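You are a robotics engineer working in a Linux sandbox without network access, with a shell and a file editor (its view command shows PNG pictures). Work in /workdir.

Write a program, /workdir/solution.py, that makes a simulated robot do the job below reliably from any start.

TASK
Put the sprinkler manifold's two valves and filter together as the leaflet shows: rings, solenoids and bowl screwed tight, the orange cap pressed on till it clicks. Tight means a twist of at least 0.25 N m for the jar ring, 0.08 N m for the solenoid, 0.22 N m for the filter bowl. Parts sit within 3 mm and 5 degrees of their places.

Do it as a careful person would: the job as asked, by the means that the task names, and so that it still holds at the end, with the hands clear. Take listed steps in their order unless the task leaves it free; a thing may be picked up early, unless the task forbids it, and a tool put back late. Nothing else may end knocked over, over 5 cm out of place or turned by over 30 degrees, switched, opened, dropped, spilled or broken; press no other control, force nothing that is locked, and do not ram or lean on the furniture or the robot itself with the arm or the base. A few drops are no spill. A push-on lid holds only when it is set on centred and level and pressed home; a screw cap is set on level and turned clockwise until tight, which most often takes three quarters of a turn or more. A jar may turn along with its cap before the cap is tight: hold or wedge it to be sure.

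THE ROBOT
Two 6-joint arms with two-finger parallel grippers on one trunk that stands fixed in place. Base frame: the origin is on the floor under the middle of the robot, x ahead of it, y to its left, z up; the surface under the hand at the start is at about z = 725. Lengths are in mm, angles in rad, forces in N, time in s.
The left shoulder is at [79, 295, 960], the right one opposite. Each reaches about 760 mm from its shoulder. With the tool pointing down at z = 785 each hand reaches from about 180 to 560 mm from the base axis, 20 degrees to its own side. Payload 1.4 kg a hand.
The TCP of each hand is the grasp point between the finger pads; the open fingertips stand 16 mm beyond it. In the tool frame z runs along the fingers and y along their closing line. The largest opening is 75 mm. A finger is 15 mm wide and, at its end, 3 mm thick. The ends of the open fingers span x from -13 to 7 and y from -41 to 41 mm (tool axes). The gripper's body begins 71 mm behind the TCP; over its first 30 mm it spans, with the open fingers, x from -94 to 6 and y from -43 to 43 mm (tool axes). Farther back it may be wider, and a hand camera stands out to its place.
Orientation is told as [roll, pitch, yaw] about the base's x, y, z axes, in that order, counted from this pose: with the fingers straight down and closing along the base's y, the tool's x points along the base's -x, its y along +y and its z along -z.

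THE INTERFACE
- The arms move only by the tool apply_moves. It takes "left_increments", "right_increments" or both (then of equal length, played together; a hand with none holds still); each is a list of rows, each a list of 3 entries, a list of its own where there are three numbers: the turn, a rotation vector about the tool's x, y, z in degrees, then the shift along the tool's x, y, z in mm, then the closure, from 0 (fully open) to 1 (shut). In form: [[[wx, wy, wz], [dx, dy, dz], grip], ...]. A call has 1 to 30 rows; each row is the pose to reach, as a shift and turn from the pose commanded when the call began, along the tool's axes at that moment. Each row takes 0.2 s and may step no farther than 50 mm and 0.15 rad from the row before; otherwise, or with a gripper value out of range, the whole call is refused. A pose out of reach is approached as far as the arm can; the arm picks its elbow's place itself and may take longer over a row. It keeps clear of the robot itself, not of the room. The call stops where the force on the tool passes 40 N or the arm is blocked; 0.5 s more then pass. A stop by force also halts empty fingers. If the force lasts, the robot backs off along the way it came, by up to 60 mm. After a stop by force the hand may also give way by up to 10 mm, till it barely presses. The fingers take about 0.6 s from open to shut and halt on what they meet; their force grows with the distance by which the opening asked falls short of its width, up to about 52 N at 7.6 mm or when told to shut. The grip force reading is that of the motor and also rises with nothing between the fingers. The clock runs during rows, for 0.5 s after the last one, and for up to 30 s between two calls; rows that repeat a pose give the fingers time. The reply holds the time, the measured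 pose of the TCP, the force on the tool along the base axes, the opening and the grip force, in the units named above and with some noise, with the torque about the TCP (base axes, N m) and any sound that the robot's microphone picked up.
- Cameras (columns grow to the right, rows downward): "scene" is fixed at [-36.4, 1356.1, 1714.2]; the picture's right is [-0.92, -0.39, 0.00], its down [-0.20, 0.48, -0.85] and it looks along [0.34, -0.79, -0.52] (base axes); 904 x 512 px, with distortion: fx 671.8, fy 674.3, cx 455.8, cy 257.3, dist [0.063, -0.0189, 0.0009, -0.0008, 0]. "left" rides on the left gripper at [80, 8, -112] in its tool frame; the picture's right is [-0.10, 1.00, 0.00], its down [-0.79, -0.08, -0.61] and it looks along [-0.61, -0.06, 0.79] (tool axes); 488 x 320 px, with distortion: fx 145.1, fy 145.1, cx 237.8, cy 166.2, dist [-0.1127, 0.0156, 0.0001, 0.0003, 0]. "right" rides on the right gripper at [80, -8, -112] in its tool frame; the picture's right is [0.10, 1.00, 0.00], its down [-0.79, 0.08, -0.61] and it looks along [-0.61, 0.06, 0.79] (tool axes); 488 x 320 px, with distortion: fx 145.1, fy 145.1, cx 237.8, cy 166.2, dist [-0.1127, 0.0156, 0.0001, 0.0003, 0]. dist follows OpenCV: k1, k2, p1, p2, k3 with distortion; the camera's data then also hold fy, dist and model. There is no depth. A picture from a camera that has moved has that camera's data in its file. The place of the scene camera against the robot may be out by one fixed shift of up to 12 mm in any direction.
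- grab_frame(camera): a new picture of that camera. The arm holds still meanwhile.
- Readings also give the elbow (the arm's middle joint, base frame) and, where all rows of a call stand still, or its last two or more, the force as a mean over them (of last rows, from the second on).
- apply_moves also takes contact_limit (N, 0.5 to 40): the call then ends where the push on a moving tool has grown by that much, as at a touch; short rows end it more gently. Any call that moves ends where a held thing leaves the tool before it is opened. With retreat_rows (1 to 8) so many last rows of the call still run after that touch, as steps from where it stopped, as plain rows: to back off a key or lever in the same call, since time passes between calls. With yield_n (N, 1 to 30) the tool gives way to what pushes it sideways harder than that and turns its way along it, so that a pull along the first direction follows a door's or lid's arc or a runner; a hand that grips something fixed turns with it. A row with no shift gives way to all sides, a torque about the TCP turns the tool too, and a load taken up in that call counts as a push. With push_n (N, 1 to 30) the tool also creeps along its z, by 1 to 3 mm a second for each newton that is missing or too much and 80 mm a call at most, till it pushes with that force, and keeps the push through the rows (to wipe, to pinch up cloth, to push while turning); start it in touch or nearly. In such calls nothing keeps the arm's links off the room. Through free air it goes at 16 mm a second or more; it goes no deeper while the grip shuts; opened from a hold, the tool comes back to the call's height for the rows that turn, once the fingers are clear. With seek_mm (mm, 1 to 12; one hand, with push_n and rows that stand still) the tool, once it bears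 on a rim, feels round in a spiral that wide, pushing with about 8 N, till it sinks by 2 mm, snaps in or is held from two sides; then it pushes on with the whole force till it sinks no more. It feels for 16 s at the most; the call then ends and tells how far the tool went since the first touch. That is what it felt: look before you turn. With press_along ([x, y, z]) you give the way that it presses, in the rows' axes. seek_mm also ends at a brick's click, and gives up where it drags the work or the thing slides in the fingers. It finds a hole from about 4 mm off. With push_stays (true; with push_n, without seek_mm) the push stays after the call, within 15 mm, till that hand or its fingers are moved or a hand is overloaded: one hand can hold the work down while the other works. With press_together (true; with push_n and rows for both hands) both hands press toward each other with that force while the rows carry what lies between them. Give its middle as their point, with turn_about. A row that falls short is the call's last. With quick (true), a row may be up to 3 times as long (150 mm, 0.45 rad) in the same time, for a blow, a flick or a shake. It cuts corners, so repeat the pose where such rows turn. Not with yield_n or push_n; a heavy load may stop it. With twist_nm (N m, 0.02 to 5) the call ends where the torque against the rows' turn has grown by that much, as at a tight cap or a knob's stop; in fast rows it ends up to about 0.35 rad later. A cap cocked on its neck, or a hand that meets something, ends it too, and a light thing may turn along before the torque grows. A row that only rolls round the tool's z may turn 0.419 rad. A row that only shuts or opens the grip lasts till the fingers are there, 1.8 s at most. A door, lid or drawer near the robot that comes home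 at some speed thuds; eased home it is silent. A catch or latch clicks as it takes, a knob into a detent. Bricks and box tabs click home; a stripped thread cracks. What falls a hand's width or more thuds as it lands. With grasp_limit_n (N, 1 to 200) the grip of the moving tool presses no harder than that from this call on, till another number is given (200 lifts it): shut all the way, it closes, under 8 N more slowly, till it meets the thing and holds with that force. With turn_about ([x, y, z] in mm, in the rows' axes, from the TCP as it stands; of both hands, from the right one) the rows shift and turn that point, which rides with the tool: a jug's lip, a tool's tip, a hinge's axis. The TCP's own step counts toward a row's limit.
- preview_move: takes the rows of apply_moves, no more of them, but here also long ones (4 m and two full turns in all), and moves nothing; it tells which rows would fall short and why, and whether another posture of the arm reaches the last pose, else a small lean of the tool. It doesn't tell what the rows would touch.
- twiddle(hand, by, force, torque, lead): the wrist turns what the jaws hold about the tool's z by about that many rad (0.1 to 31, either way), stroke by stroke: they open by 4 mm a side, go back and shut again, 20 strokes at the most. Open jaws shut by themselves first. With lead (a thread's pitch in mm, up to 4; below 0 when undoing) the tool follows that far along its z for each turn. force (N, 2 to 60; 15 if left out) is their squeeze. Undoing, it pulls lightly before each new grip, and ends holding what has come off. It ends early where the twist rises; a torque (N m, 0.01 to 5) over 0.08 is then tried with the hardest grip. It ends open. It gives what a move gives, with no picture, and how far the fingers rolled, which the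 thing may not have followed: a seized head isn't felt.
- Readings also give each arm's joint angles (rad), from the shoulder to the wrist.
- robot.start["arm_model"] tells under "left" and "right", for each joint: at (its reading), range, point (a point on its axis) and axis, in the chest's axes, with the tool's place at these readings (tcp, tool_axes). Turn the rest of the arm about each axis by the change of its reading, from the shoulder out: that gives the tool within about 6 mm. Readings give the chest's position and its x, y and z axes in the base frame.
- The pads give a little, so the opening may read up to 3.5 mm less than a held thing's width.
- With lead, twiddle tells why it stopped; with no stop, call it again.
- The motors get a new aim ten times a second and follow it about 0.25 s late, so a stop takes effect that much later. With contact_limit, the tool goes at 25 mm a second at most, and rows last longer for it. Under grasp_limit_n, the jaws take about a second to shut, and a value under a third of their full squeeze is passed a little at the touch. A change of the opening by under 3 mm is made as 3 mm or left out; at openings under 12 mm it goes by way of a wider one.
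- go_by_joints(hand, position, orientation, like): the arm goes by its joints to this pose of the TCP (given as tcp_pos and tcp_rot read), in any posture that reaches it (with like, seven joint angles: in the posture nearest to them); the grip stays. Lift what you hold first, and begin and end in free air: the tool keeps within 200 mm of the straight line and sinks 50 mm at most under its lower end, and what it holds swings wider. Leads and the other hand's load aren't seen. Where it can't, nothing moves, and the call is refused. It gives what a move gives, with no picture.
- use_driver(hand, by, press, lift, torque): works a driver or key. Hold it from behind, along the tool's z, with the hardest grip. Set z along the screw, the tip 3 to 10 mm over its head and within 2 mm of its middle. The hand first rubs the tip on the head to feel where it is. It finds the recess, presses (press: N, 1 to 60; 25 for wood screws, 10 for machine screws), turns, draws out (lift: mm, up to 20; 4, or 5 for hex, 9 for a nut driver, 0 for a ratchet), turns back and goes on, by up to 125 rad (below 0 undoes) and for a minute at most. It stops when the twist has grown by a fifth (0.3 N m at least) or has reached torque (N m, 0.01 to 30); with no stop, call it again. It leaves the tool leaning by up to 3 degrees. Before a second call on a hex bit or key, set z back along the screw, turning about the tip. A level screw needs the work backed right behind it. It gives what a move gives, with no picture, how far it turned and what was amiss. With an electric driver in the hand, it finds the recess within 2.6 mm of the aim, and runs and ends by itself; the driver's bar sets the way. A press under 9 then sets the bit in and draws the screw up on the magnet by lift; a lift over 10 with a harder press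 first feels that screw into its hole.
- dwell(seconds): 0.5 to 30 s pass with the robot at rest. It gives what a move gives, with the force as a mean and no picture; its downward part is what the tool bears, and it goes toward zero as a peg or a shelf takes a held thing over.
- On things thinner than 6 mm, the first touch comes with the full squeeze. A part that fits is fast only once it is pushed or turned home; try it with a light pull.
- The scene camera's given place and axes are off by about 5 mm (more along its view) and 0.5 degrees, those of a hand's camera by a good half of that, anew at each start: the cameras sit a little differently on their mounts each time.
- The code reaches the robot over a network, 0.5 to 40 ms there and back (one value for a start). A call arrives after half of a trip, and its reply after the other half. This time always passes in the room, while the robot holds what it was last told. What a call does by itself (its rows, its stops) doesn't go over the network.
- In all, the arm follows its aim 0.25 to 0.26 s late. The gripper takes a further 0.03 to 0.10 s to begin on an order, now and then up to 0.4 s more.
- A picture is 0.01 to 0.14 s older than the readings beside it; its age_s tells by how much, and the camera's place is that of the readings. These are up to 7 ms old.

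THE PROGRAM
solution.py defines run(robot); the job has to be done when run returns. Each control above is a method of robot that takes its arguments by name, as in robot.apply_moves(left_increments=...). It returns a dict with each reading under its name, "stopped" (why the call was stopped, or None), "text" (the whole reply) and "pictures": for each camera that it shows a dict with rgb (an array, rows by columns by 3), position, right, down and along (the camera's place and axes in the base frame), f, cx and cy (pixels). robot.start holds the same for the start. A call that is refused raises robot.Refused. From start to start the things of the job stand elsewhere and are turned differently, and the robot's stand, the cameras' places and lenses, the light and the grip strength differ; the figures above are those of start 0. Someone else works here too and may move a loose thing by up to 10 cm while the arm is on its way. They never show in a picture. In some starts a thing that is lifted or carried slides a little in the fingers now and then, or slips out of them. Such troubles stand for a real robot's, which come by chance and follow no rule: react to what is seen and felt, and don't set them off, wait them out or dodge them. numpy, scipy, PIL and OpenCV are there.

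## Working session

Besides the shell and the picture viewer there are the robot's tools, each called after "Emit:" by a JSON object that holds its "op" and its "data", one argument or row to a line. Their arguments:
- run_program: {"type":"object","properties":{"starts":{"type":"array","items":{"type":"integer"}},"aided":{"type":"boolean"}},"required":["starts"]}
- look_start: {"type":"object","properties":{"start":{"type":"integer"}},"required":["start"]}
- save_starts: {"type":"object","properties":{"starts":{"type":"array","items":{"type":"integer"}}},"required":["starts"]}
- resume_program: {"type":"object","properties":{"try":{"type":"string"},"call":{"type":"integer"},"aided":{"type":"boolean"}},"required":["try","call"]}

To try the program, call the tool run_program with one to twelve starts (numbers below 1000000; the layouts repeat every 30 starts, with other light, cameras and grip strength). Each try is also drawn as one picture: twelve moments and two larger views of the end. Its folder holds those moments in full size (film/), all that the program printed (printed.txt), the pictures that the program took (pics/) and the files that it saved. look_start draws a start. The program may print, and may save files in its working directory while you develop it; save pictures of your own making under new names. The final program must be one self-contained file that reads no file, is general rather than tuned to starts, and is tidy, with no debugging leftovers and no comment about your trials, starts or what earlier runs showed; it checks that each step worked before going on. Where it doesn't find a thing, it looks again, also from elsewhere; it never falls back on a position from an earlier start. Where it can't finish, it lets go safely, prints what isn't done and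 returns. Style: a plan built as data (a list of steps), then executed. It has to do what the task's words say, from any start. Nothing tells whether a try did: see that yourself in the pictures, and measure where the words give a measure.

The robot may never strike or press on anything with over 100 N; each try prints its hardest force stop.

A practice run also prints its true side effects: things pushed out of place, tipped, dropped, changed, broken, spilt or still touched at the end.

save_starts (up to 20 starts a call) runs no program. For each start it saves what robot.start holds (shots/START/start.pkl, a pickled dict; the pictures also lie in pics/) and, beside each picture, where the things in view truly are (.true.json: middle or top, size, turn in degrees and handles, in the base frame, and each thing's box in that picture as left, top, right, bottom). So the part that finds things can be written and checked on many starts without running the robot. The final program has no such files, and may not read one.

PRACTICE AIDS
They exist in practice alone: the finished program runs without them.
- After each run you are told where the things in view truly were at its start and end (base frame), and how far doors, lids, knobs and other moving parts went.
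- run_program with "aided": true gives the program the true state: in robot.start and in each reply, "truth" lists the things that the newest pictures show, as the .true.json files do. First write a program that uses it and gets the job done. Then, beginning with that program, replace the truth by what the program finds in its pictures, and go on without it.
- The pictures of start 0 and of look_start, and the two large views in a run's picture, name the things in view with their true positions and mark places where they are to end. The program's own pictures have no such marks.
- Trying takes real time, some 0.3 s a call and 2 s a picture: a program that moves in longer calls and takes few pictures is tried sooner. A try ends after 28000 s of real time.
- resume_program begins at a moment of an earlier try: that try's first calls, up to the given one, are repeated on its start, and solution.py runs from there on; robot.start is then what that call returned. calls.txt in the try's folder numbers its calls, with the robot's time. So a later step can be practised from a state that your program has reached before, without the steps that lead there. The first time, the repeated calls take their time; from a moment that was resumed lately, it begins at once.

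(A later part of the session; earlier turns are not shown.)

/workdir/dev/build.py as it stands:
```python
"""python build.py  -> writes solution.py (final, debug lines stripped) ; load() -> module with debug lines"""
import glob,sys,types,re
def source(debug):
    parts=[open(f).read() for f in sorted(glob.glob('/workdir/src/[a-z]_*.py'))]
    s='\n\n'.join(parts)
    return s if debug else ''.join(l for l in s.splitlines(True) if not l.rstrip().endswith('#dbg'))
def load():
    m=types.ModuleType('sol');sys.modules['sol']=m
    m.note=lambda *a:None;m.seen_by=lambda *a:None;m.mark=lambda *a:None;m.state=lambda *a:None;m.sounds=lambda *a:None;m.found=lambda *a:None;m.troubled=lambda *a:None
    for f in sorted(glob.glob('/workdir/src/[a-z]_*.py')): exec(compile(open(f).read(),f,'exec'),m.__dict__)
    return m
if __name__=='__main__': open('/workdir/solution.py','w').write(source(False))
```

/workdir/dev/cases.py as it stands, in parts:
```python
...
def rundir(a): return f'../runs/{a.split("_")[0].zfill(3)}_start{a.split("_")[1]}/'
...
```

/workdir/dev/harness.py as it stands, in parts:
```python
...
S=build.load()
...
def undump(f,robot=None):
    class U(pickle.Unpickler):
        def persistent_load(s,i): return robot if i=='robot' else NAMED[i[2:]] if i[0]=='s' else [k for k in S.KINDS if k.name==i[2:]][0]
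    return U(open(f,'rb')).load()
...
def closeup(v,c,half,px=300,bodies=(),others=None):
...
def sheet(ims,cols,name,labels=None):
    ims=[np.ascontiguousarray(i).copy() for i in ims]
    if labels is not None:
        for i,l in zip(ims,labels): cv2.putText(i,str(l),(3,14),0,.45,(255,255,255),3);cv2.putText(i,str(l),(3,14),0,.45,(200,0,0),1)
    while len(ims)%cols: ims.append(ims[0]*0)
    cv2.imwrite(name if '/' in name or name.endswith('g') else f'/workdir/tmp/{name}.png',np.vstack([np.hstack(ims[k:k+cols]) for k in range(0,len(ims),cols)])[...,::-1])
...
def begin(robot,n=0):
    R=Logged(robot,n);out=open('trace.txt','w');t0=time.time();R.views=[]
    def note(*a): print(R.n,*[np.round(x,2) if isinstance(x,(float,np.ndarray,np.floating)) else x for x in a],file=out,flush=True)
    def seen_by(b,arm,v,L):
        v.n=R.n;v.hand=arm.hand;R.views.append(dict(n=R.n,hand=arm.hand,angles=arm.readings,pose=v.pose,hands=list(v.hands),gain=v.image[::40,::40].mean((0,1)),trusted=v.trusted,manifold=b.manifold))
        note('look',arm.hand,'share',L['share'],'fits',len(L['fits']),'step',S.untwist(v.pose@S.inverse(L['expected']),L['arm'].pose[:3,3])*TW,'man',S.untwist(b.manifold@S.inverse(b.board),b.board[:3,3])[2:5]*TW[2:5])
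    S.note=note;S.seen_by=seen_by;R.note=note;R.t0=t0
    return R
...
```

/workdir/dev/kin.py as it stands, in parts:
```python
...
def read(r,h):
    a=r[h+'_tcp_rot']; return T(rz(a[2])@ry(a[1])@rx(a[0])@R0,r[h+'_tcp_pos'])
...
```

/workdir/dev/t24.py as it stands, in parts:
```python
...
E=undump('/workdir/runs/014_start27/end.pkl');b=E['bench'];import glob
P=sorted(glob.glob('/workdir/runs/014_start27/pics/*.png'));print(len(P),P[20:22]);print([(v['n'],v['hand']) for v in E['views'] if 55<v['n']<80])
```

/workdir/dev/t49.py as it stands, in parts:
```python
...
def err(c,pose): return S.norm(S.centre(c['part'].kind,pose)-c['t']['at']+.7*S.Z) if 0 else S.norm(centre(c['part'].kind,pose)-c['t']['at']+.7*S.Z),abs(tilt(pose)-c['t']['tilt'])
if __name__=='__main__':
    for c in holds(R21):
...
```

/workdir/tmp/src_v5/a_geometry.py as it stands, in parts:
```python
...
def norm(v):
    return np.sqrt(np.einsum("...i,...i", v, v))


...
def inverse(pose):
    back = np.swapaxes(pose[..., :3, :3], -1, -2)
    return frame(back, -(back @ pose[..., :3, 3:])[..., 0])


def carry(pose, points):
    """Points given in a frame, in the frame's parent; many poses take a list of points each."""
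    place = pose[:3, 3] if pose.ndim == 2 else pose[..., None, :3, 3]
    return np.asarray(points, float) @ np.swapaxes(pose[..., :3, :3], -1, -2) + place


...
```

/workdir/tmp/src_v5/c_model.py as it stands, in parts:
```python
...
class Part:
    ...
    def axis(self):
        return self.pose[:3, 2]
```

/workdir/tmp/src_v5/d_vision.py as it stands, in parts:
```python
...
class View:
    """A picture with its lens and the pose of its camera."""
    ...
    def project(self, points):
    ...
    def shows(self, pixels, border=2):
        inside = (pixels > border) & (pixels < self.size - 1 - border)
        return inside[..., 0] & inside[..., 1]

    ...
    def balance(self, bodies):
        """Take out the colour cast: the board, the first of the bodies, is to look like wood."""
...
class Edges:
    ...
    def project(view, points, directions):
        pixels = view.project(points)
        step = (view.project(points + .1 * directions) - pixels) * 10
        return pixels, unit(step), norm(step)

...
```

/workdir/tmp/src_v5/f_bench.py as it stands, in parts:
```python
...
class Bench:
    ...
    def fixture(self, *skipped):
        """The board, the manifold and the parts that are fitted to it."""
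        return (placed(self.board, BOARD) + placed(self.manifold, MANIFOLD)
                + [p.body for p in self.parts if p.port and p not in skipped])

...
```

```bash
cd /workdir/dev; ls ../runs/023_start25/pics | head -5; ls ../runs/023_start25/pics | wc -l; ls *.py | tr '\n' ' '; cat > sv.py <<'E'
"""survey views of a run, rebuilt from its pictures"""
from cases import *
import json
def survey(a,lo=0,hi=32):
    d=rundir(a);E=undump(d+'end.pkl');c=undump(sorted(glob.glob(d+'cases/*begin.pkl'))[0]);b=c['b'];out=[]
    pics=sorted(glob.glob(d+'pics/*.png'))
    return E,c,pics
if __name__=='__main__':
    E,c,pics=survey(sys.argv[1]);print([ (v['n'],v['hand']) for v in E['views'][:16]],[p.split('/')[-1] for p in pics[:20]]);print(open(pics[5].replace('.png','.json')).read()[:600])
E
python sv.py 23_25; grep -l "views.*pics\|pics/" *.py
```

```text
000_left.json
000_left.png
000_right.json
000_right.png
000_scene.json
356
ba.py build.py cases.py dry.py e1.py e2.py e23.py ed.py exp.py gx.py harness.py job.py kin.py leaf.py mock.py model.py q.py rig.py sv.py t1.py t10.py t11.py t12.py t13.py t14.py t15.py t16.py t17.py t18.py t19.py t2.py t20.py t21.py t22.py t23.py t24.py t25.py t26.py t3.py t30.py t31.py t32.py t33.py t34.py t35.py t4.py t40.py t41.py t42.py t43.py t44.py t45.py t46.py t47.py t48.py t49.py t5.py t50.py t51.py t52.py t53.py t54.py t55.py t6.py t60.py t7.py t8.py t9.py tr.py tt.py util.py vis.py [] ['000_left.png', '000_right.png', '000_scene.png', '006_left.png', '008_left.png', '011_left.png', '013_left.png', '016_left.png', '018_left.png', '020_left.png', '024_right.png', '027_right.png', '029_right.png', '032_right.png', '034_right.png', '036_right.png', '039_right.png', '043_left.png', '046_left.png', '050_left.png']
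{"position": [465.3, 186.6, 898.0], "right": [0.0431, 0.9977, -0.0525], "down": [0.466, 0.0264, 0.8843], "along": [0.8837, -0.0626, -0.4638], "f": 145.1, "cx": 237.8, "cy": 166.2, "fy": 145.1, "dist": [-0.1127, 0.0156, 0.0001, 0.0003, 0], "model": "radial", "age_s": 0.021}
harness.py
sv.py
t24.py
t25.py
util.py
```

```bash
cd /workdir/dev; cat t24.py t25.py; head -c 1500 t26.py; for f in t30 t31 t32 t33 t34 t35; do echo "#### $f"; head -c 500 $f.py; echo; done; ls ../tmp | head -40
```

```text
from harness import *
for n in (0,26,27,28):
    L=undump(f'/workdir/runs/014_start{n}/end.pkl')['log'];out=[]
    for i,r in enumerate(L):
        if r.get('stopped') and r['n']<70:
            T=[t for t in r['truth'] if t['name']=='gasket'][0]
            out.append(f"{r['n']}: dz {r['right_tcp_pos'][2]-L[i-1]['right_tcp_pos'][2]:.1f} op {r['right_opening']} F {r['right_gripper_force']} ring {T['centre'][2]-747:.0f} t{T['tilt']}")
    print(n,' | '.join(out))
print(T)
E=undump('/workdir/runs/014_start27/end.pkl');b=E['bench'];import glob
P=sorted(glob.glob('/workdir/runs/014_start27/pics/*.png'));print(len(P),P[20:22]);print([(v['n'],v['hand']) for v in E['views'] if 55<v['n']<80])
from harness import *
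def raw(run,v):
    import glob
    f=glob.glob(f'/workdir/runs/{run}/pics/{v["n"]+OFF:03d}_{v["hand"]}.png')[0];p=json.load(open(f[:-3]+'json'));p['rgb']=cv2.imread(f)[...,::-1]
    V=S.View(p);V.pose=v['pose'];return V
OFF=0
if __name__=='__main__':
    run='014_start27';E=undump(f'/workdir/runs/{run}/end.pkl');b=E['bench']
    import glob;print(sorted(os.path.basename(f) for f in glob.glob(f'/workdir/runs/{run}/pics/0[67]*.png')))
    OFF=1
    c=S.carry(b.manifold,(40,86,50));ims=[]
    for v in E['views']:
        if v['n'] in (65,66,71,72,76,77): ims.append(closeup(raw(run,v),S.carry(v['manifold'],(40,86,50)),42,300))
    sheet([ims[i] for i in (0,2,4,1,3,5)],3,'g27')
from harness import *
import re
def rel(run,name,port,lo=0,hi=9999,zmin=770):
    E=undump(f'/workdir/runs/{run}/end.pkl');last=None;out=[];ref=None
    for r in E['log']:
        TT=[t for t in r.get('truth') or [] if 'centre' in t]
        B=[t['centre'] for t in TT if t['name']=='bonnet' and t['centre'][2]>800] if port is None else [port]
        if B: ref=B[0]
        T=[t for t in TT if t['name']==name and t['centre'][2]>zmin and ref and np.hypot(t['centre'][0]-ref[0],t['centre'][1]-ref[1])<30]
        if T and lo<=r['n']<=hi:
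            t=T[0];s=f"{t['centre'][0]-ref[0]:.0f},{t['centre'][1]-ref[1]:.0f},{t['centre'][2]-737-KIND[name].length/2:.0f} t{t['tilt']}"
            if s!=last: out.append(f"{r['n']}:{s}");last=s
    print(run,'|'.join(out[:26]))
if __name__=='__main__':
    for n in (2,6,9,12,15,29): rel(f'014_start{n}','plunger',None)
    rel('014_start24','filter screen',(630,136));rel('014_start25','filter screen',(580,136));rel('014_start27','filter screen',(580,86))
#### t30
from harness import *
import sys
for s in sys.argv[2].split(','):
    D=undump(f'/workdir/runs/{sys.argv[1]}_start{s}/end.pkl');print('==',s);lo,hi=int(sys.argv[3]),int(sys.argv[4]);z0=None
    for r in D['log']:
        if lo<=r['n']<=hi and 'right_tcp_pos' in r and r['right_opening']<53:
            g=[t for t in r.get('truth') or [] if t['name']=='gasket']
            z=r['right_tcp_pos'][2]
            if r['args'].get('grasp_limit_n'): z0=z
            print(r['n'],'op',r['right_opening'],'
#### t31
from sv import *
ORDER=[S.RING,S.DIAPHRAGM,S.CAP,S.GASKET,S.BONNET,S.BOWL,S.SOLENOID,S.SCREEN,S.SPRING,S.PLUNGER]
for i in map(int,sys.argv[1:]):
    b,V=survey(i);T=b.parts;b.parts=[];t0=time.time()
    E=[S.Evidence(v,b,()) for v in V];t1=time.time();rows=[]
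    for k in ORDER:
        F=S.Finder(b,k,E)
        for n,fs in enumerate(F.anywhere(k.count+3)):
          for f in fs:
            p=S.Part(k,f.pose)
            t=min([t for t in T if t.kind is k] or [p],key=lambda t:S.norm(t.middle-p
#### t32
from sv import *
ims=[]
for a in sys.argv[1:]:
    i,k=a.split(':');b,V=survey(int(i));k=getattr(S,k);T=b.parts;b.parts=[]
    E=[S.Evidence(v,b,()) for v in V];F=S.Finder(b,k,E);p=[p for p in T if p.kind is k][0]
    for e,m in F.nearest(p.middle)[:3]:
        v=e.view;ims.append(closeup(v,p.middle,70,200,[p.body]));im=v.image
        print(a,v.sample(v.project(p.middle[None]+[[0,0,0],[0,0,20]])).round().tolist(),F.sprites.colours.tolist())
        v.image=np.dstack([128+127*m[1],128+127*m[0],2
#### t33
import pickle,glob,sys,numpy as np
np.set_printoptions(precision=2,suppress=True)
R=[r for f in glob.glob('/workdir/tmp/det*.pkl') for r in pickle.load(open(f,'rb'))]
rule=eval('lambda s,q,sh,rest,**o:'+sys.argv[1]);V=len(sys.argv)>2;tot=0
for k in dict.fromkeys(r['kind'] for r in R):
    T,F,bad=[],[],[]
    for i in range(30):
        K=sorted([r for r in R if r['kind']==k and r['i']==i],key=lambda r:-rule(**r));kept=[]
        for r in K:
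            if all(np.linalg.norm(r['at']-q['at'])>1.8
#### t34
from sv import *
ims,lab=[],[]
for a in sys.argv[1:]:
    i,k,*o=a.split(':');b,V=survey(int(i));k=getattr(S,k)
    ps=[p for p in b.parts if p.kind is k]
    if o and ',' in o[0]: c=S.carry(b.board,eval(o[0]))
    else: c=ps[int(o[0]) if o else 0].middle
    vs=sorted([v for v in V if v.shows(v.project(c),8)],key=lambda v:S.norm(v.eye-c))[:3]
    print(a,S.carry(S.inverse(b.board),c).round(),[int(S.norm(v.eye-c)) for v in vs],[S.carry(S.inverse(b.board),p.middle).round() for p in ps if o])
    
#### t35
from sv import *
ORDER=[S.RING,S.DIAPHRAGM,S.CAP,S.GASKET,S.BONNET,S.BOWL,S.SOLENOID,S.SCREEN,S.SPRING,S.PLUNGER]
for a in sys.argv[1:]:
    i,k=a.split(':');b,V=survey(int(i));k=getattr(S,k);T=b.parts;b.parts=[p for p in T if ORDER.index(p.kind)<ORDER.index(k)]
    E=[S.Evidence(v,b,()) for v in V];F=S.Finder(b,k,E);sp=list(F.spots(k.count+4))
    for p in T:
        if p.kind is k:
            f=F.judge(F.nearest(p.middle),p.pose,True);d=[int(S.norm((s-p.middle)[:2])) for s in sp]
            
D0.pkl
D11.pkl
D3.pkl
V.pkl
V2.pkl
a.jpg
a.png
b.png
body.pkl
cu.png
det0.pkl
det1.pkl
det10.pkl
det11.pkl
det12.pkl
det13.pkl
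det14.pkl
det15.pkl
det16.pkl
det17.pkl
det18.pkl
det19.pkl
det2.pkl
det20.pkl
det21.pkl
det22.pkl
det23.pkl
det24.pkl
det25.pkl
det26.pkl
det27.pkl
det28.pkl
det29.pkl
det3.pkl
det4.pkl
det5.pkl
det6.pkl
det7.pkl
det8.pkl
det9.pkl
```

```bash
cd /workdir/dev; ls __pycache__ | grep sv; ls ../tmp | tail -n +41 | tr '\n' ' '; python - <<'E'
import marshal,glob,dis
for f in glob.glob('__pycache__/sv*.pyc'):
    c=marshal.loads(open(f,'rb').read()[16:])
    def show(c,d=0):
        print(' '*d,c.co_name,c.co_varnames,c.co_names,[k for k in c.co_consts if not hasattr(k,'co_code')])
        for k in c.co_consts:
            if hasattr(k,'co_code'): show(k,d+1)
    show(c)
E
ls ../runs/012_start0 ../runs/013_start1 ../runs/014_start24
```

```text
dry dry7.txt ev.png g27.png hold.pkl hold2.pkl leaf.png looks.pkl m m.png m0.png m4.png m8.png n0.png n12.png n18.png n6.png o0 o1 p1.png src_v1 src_v2 src_v3 src_v4 src_v5 sv4.png ../runs/012_start0:
calls.txt
ck_bonnet.pkl
ck_diaphragm.pkl
ck_jar ring.pkl
ck_spring.pkl
ck_survey.pkl
end.pkl
film
film.png
marks0.jpg
marks1.jpg
pics
printed.txt
solution.py
survey.pkl
trace.txt

../runs/013_start1:
calls.txt
ck_survey.pkl
end.pkl
film
film.png
g.jpg
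marks0.jpg
pics
printed.txt
solution.py
survey.pkl
trace.txt

../runs/014_start24:
calls.txt
ck_filter screen.pkl
ck_gasket.pkl
ck_survey.pkl
end.pkl
film
film.png
marks0.jpg
marks1.jpg
pics
printed.txt
solution.py
survey.pkl
trace.txt
```

```bash
cd /workdir/dev; ls -d ../runs/*/survey.pkl | sed 's/.*runs.//; s/.survey.pkl//' | tr '\n' ' '; grep -n "survey.pkl" *.py | head; python - <<'E'
from harness import *
d=undump('../runs/014_start25/survey.pkl');print(type(d),d.keys() if hasattr(d,'keys') else len(d))
b=d['b'] if 'b' in d else d.get('bench');print(b.__dict__.keys(),len(b.parts))
E
```

```text
012_start0 012_start12 012_start13 012_start15 012_start17 012_start18 012_start19 012_start2 012_start22 012_start5 012_start6 012_start9 013_start1 013_start10 013_start11 013_start14 013_start16 013_start20 013_start21 013_start23 013_start3 013_start4 013_start7 013_start8 014_start0 014_start12 014_start15 014_start2 014_start24 014_start25 014_start26 014_start27 014_start28 014_start29 014_start6 014_start9 t23.py:3:for f in sorted(glob.glob('/workdir/runs/01[23]_start*/ck_survey.pkl'),key=lambda f:int(f.split('start')[1].split('/')[0])):
<class 'list'> 14Traceback (most recent call last):
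  File "<stdin>", line 3, in <module>
AttributeError: 'list' object has no attribute 'get'
```

```bash
cd /workdir/dev; cat > sv.py <<'E'
"""survey views of all 30 layouts, with the parts seeded from the truth; and the views of any whole run"""
from cases import *
def survey(i):
    d=sorted(glob.glob(f'../runs/01[234]_start{i}/survey.pkl'))[0][:-10];V=undump(d+'survey.pkl');c=undump(d+'ck_survey.pkl');b=c['b'] if isinstance(c,dict) and 'b' in c else c['bench'] if isinstance(c,dict) else c[0] if isinstance(c,tuple) else c
    b.random=np.random.default_rng(0)
    for a in b.arms: a.mishaps=[];a.holds=[]
    for p in b.parts: p.seated=False
    return b,V
def run_views(a,lo=0,hi=32):
    d=rundir(a);E=undump(d+'end.pkl');b=undump([f for f in sorted(glob.glob(d+'cases/*begin.pkl')) if int(f.split('/')[-1][:4])<=max(hi,32)][-1])['b'];out=[]
    for w,f in zip(E['views'],sorted(glob.glob(d+'pics/*.png'),key=lambda f:int(f.split('/')[-1].split('_')[0]))[3:]):
        if lo<=w['n']<=hi:
            p=json.load(open(f[:-3]+'json'));p['rgb']=cv2.imread(f)[...,::-1];v=S.View(p);v.pose,v.hands,v.n=w['pose'],w['hands'],w['n'];v.balance(b.fixture());out.append(v)
    return b,out
E
python - <<'E'
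from sv import *
ims=[]
for i,k in ((25,S.PLUNGER),(8,S.PLUNGER)):
    b,V=survey(i);p=[p for p in b.parts if p.kind is k and abs(p.axis[2])<.5][0]
    vs=sorted([v for v in V if v.shows(v.project(p.middle),8)],key=lambda v:S.norm(v.eye-p.middle))[:4]
    ims+=[closeup(v,p.middle,45,190) for v in vs];print(S.carry(S.inverse(b.board),p.middle),p.axis,[int(S.norm(v.eye-p.middle)) for v in vs])
b,V=run_views('23_25');c=S.carry(b.board,(-155,25,-8))
ims+=[closeup(v,c,45,190) for v in sorted([v for v in V if v.shows(v.project(c),8)],key=lambda v:S.norm(v.eye-c))[:4]]
for n in (101,105,123,542):
    c=undump(glob.glob(rundir('23_25')+f'cases/{n:04d}_*.pkl')[0]);ims.append(closeup(c['views'][0],c['part'].middle,35,190,[(c['part'].kind.shape,c['best'])]))
sheet(ims,8,'/workdir/tmp/a.jpg')
E
```

```text
[-154.51   24.13   -8.26] [-0.98 -0.19 -0.02] [249, 260, 288, 292]
[-166.22   73.54   -8.15] [ 0.92 -0.39  0.  ] [241, 241, 276, 322]
```

View /workdir/tmp/a.jpg

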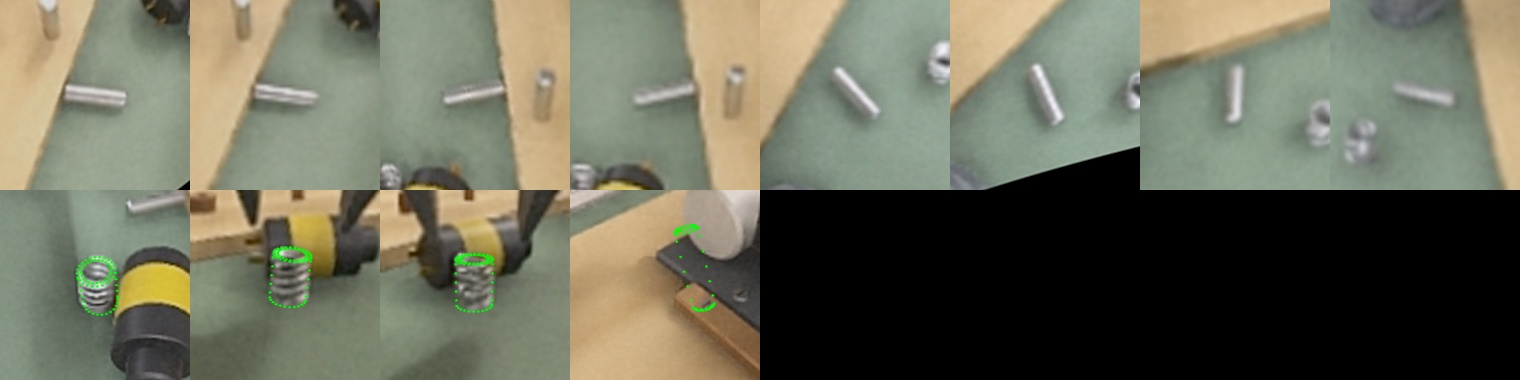

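```bash
cd /workdir; ls; wc -l src/*.py; ls dev | head -100; cat src/k_job.py
```

```text
dev
pics
runs
shots
solution.py
src
start0
tmp
   122 src/a_geometry.py
   145 src/b_shapes.py
   134 src/c_model.py
   162 src/d_vision.py
   324 src/e_arm.py
   312 src/f_bench.py
   280 src/g_finding.py
   256 src/h_plan.py
   171 src/i_skills.py
   341 src/j_fitting.py
   206 src/k_job.py
  2453 total
__pycache__
ba.py
build.py
cases.py
dry.py
e1.py
e2.py
e23.py
ed.py
exp.py
gs.sh
gx.py
harness.py
job.py
kin.py
leaf.py
mock.py
model.py
q.py
rig.py
sv.py
t1.py
t10.py
t11.py
t12.py
t13.py
t14.py
t15.py
t16.py
t17.py
t18.py
t19.py
t2.py
t20.py
t21.py
t22.py
t23.py
t24.py
t25.py
t26.py
t3.py
t30.py
t31.py
t32.py
t33.py
t34.py
t35.py
t4.py
t40.py
t41.py
t42.py
t43.py
t44.py
t45.py
t46.py
t47.py
t48.py
t49.py
t5.py
t50.py
t51.py
t52.py
t53.py
t54.py
t55.py
t6.py
t60.py
t7.py
t8.py
t9.py
tr.py
tt.py
util.py
vis.py
# ---------------------------------------------------------------- the job

def valve_steps(port):
    return [Step(DIAPHRAGM, port, Narrow(50, 21, -4 * DEG, 8), 35.3),
            Step(SPRING, port, Narrow(61.3, 5, 10 * DEG), 55, (DIAPHRAGM,)),
            Step(BONNET, port, Narrow(50, 21, -4 * DEG), 46.3),
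            Step(RING, port, Narrow(74.6, 16.5, 5 * DEG, 15), 48, (BONNET,), screw, 39.5, .25, 3),
            Step(PLUNGER, port, Narrow(81.5, 4), 77.2, (BONNET,)),
            Step(SOLENOID, port, Narrow(107.2, 4), 88.3, (BONNET, PLUNGER), screw, 83.5, .08, 1.5)]


PLAN = [step for pair in zip(valve_steps("middle valve"), valve_steps("right valve")) for step in pair] + [
    Step(GASKET, "filter", Narrow(50, 20, 12 * DEG), 49, (), push_down, 36.8, lean=20 * DEG),
    Step(SCREEN, "filter", Narrow(50, 13, -5 * DEG), 42, lean=3.5 * DEG),
    Step(BOWL, "filter", Narrow(50, 20, 2.5 * DEG), 48.7, (), screw, 39.5, .22, 3),
    Step(CAP, "filter", Narrow(130.5, 7.5, 8 * DEG), 126, (BOWL,), snap_on, 119.5)]


def examine(bench, step, part):
    """Measure a part in its pictures; tell whether it is there."""
    finder = Finder(bench, part.kind, [Evidence(view, bench, (part,)) for view in part.views], (part,))
    finds = finder.around(part.pose)
    for height in np.arange(step.home or step.rest, step.rest + 4, 3) if step.misfit(bench, part.pose)[0] < 30 else ():
        find = finder.judge(step.pose(bench, height), spread(2.5 * DEG, (.8, .8, 1.5)))
        if find.quality > -.2:
            # In its place a part shows little of its colours, so its outline has to speak for it.
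            find.quality = max(find.quality, find.share - (.25 if part.seated else .38))
        finds.append(find)
    best = max(finds, key=lambda find: find.worth)
    found(bench, part, best, part.views, "examine", finds, step)  #dbg
    if best.likely:
        part.pose = best.pose
    return best.likely


def locate(bench, step):
    """The part for a step, seen from close by. If it isn't where it was, it is sought near there
    and then all over the bench."""
    refuted, surveys = [], 0
    while len(refuted) < 6:
        loose = [part for part in bench.parts if part.kind is step.kind and not part.port]
        if bench.missing(step.kind) and surveys < (1 if loose else 3):
            search_bench(bench, refuted)
            surveys += 1
            continue
        if not loose:
            break
        part = min(loose, key=lambda part: min(step.misfit(bench, part.pose)[0], 35))
        if part.views and examine(bench, step, part) and step.is_placed(bench, part):
            return part
        part.views = bench.look_closely(part.middle)
        if examine(bench, step, part):
            return part
        bench.parts.remove(part)
        refuted.append(part)
        take_stock(bench, part.views, [step.kind], refuted)
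    raise Missing(f"the {step.kind.name} is not to be found")


def put_in(bench, step, leg):
    """Set the held part in its place and let go of it; it keeps pictures of the result."""
    arm, part, insertion = leg.arm, leg.arm.part, Insertion(bench, step, leg.arm, leg.put)
    insertion.approach()
    if part.kind.soft:
        insertion.hook()
    else:
        insertion.insert()
    if step.fasten is screw:
        for watcher in insertion.arms[1:]:
            bench.park(watcher)
        arm.through(arc(arm.aim, insertion.point, 0, 30 * DEG))
    elif step.fasten is snap_on:
        press(arm, insertion.point, range(5, 31, 5))
    let_go(arm)
    part.seated = True
    bench.loosen(.4)
    withdraw(bench, arm)
    part.views = [bench.look(each) for each in (insertion.arms[:1] if step.fasten is screw else insertion.arms)]


def bring(bench, step, part):
    """Carry a part to its place, or as far toward it as one grip allows."""
    leg = step.plan_leg(bench, part)
    if leg is None:
        return dislodge(bench, step, part)
    origin = part.pose
    take(bench, part, leg)
    try:
        put_in(bench, step, leg) if leg.last else set_down(bench, leg)
    except Trouble as trouble:
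        note("put back", trouble)  #dbg
        leg.arm.mishaps.append(leg.arm.readings)
        if leg.arm.part:
            leg.arm.straight(clear_of(bench, leg.arm, leg.arm.pose, [leg.arm["opening"]], 6, Z), 5)
            bench.park(bench.other(leg.arm))
            set_down(bench, replace(leg, put=leg.take, target=origin))
        raise trouble


def dislodge(bench, step, part):
    """Do something about a part that cannot be taken as it lies."""
    if part.kind.soft and norm(part.middle - carry(bench.board, GASKET_STAND)) < 15:
        unseat(bench, part)
    elif part.kind.soft and step.misfit(bench, part.pose)[0] < 8:
        push_down(bench, step, part)
    else:
        bench.parts.sort(key=lambda other: other is part)
        shove(bench, part)


def shove(bench, part):
    raise Trouble(f"no way to take the {part.kind.name}")


def free_hands(bench):
    """Put down what is still held, open the fingers and draw the hands back from whatever they are at."""
    for arm in bench.arms:
        with suppress(Trouble):
            if arm.part:
                pose = arm.pose @ arm.hold
                floor = bench.on_top(carry(pose, part_balls(arm.part.kind)[:, :3]))[:, 2].max()
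                arm.straight(moved(arm.aim, (lowered(arm.part.kind, pose, floor) - pose)[:3, 3]), 8, contact_limit=12)
        with suppress(Trouble):
            if arm.part:
                let_go(arm)
            elif arm.closure > 1 - (arm["opening"] - 2) / FULL_OPENING:
                arm.set_opening(open_width(arm["opening"] / 2 + 1))
            if bench.room(arm, arm.readings[None], bench.obstacles())[0] < 8 or arm.reply["stopped"]:
                withdraw(bench, arm)


def carry_out(bench, step):
    """Look at the part and make the next move with it, again and again, till the step is seen to be done."""
    idle, lowest, last = 0, np.inf, None
    for number in range(12):
        part = None
        try:
            part = locate(bench, step)
            height = step.misfit(bench, part.pose)[2]
            note("STEP", part.kind.name, step.port, np.array(step.misfit(bench, part.pose)) * [1, 57.3, 1], idle)  #dbg
            if step.is_done(bench, part):
                part.pose, part.port, part.views = step.pose(bench, step.home or step.rest), step.port, []
                for arm in bench.arms:
                    arm.mishaps = arm.mishaps if not number else []
                return
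            idle, lowest = (idle + 1, lowest) if height > lowest - 1 else (0, height)
            if step.fasten and step.is_placed(bench, part) and (idle < 2 or height < step.rest - 2.5):
                part.views = []
                step.fasten(bench, step, part)
            else:
                idle, lowest = 0, np.inf
                bring(bench, step, part)
        except Missing:
            raise
        except (Trouble, bench.robot.Refused) as trouble:
            print(f"{step.kind.name}, {step.port}: {trouble}")
            troubled(bench, step, trouble)  #dbg
            last = trouble
            recover(bench, trouble, part)
            if isinstance(trouble, Blocked):
                raise
    raise Trouble(last or f"the {step.kind.name} does not stay in its place")


def recover(bench, trouble, part):
    """After a mishap, anything may have been moved."""
    bench.loosen(1.5)
    if isinstance(trouble, Slipped):
        part.pose = frame(EYE, bench.on_top(part.middle[None])[0])
    for each in bench.parts:
        each.views = []
    for arm in bench.arms:
        arm.mishaps.append(arm.readings)
    free_hands(bench)


def reopen(bench, step):
    """Where a part does not go in, the step before it at that port is checked again."""
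    earlier = [other for other in PLAN[:PLAN.index(step)] if other.port == step.port][-1:]
    for part in bench.parts:
        if earlier and part.port == step.port and part.kind is earlier[0].kind:
            part.port = None
    return earlier


def run(robot):
    bench, steps, setbacks = Bench(robot), list(PLAN), 0
    try:
        search_bench(bench)
        while steps:
            try:
                carry_out(bench, steps[0])
                steps.pop(0)
            except Blocked:
                setbacks += 1
                if setbacks > 6:
                    raise
                steps[:0] = reopen(bench, steps[0])
    except (Trouble, robot.Refused) as trouble:
        print(f"Given up: {trouble}. Not done:", "; ".join(f"{step.kind.name} ({step.port})" for step in steps))
    free_hands(bench)
    for arm in bench.arms:
        with suppress(Trouble):
            bench.park(arm)
    if not steps:
        print("The valves and the filter are put together.")
```

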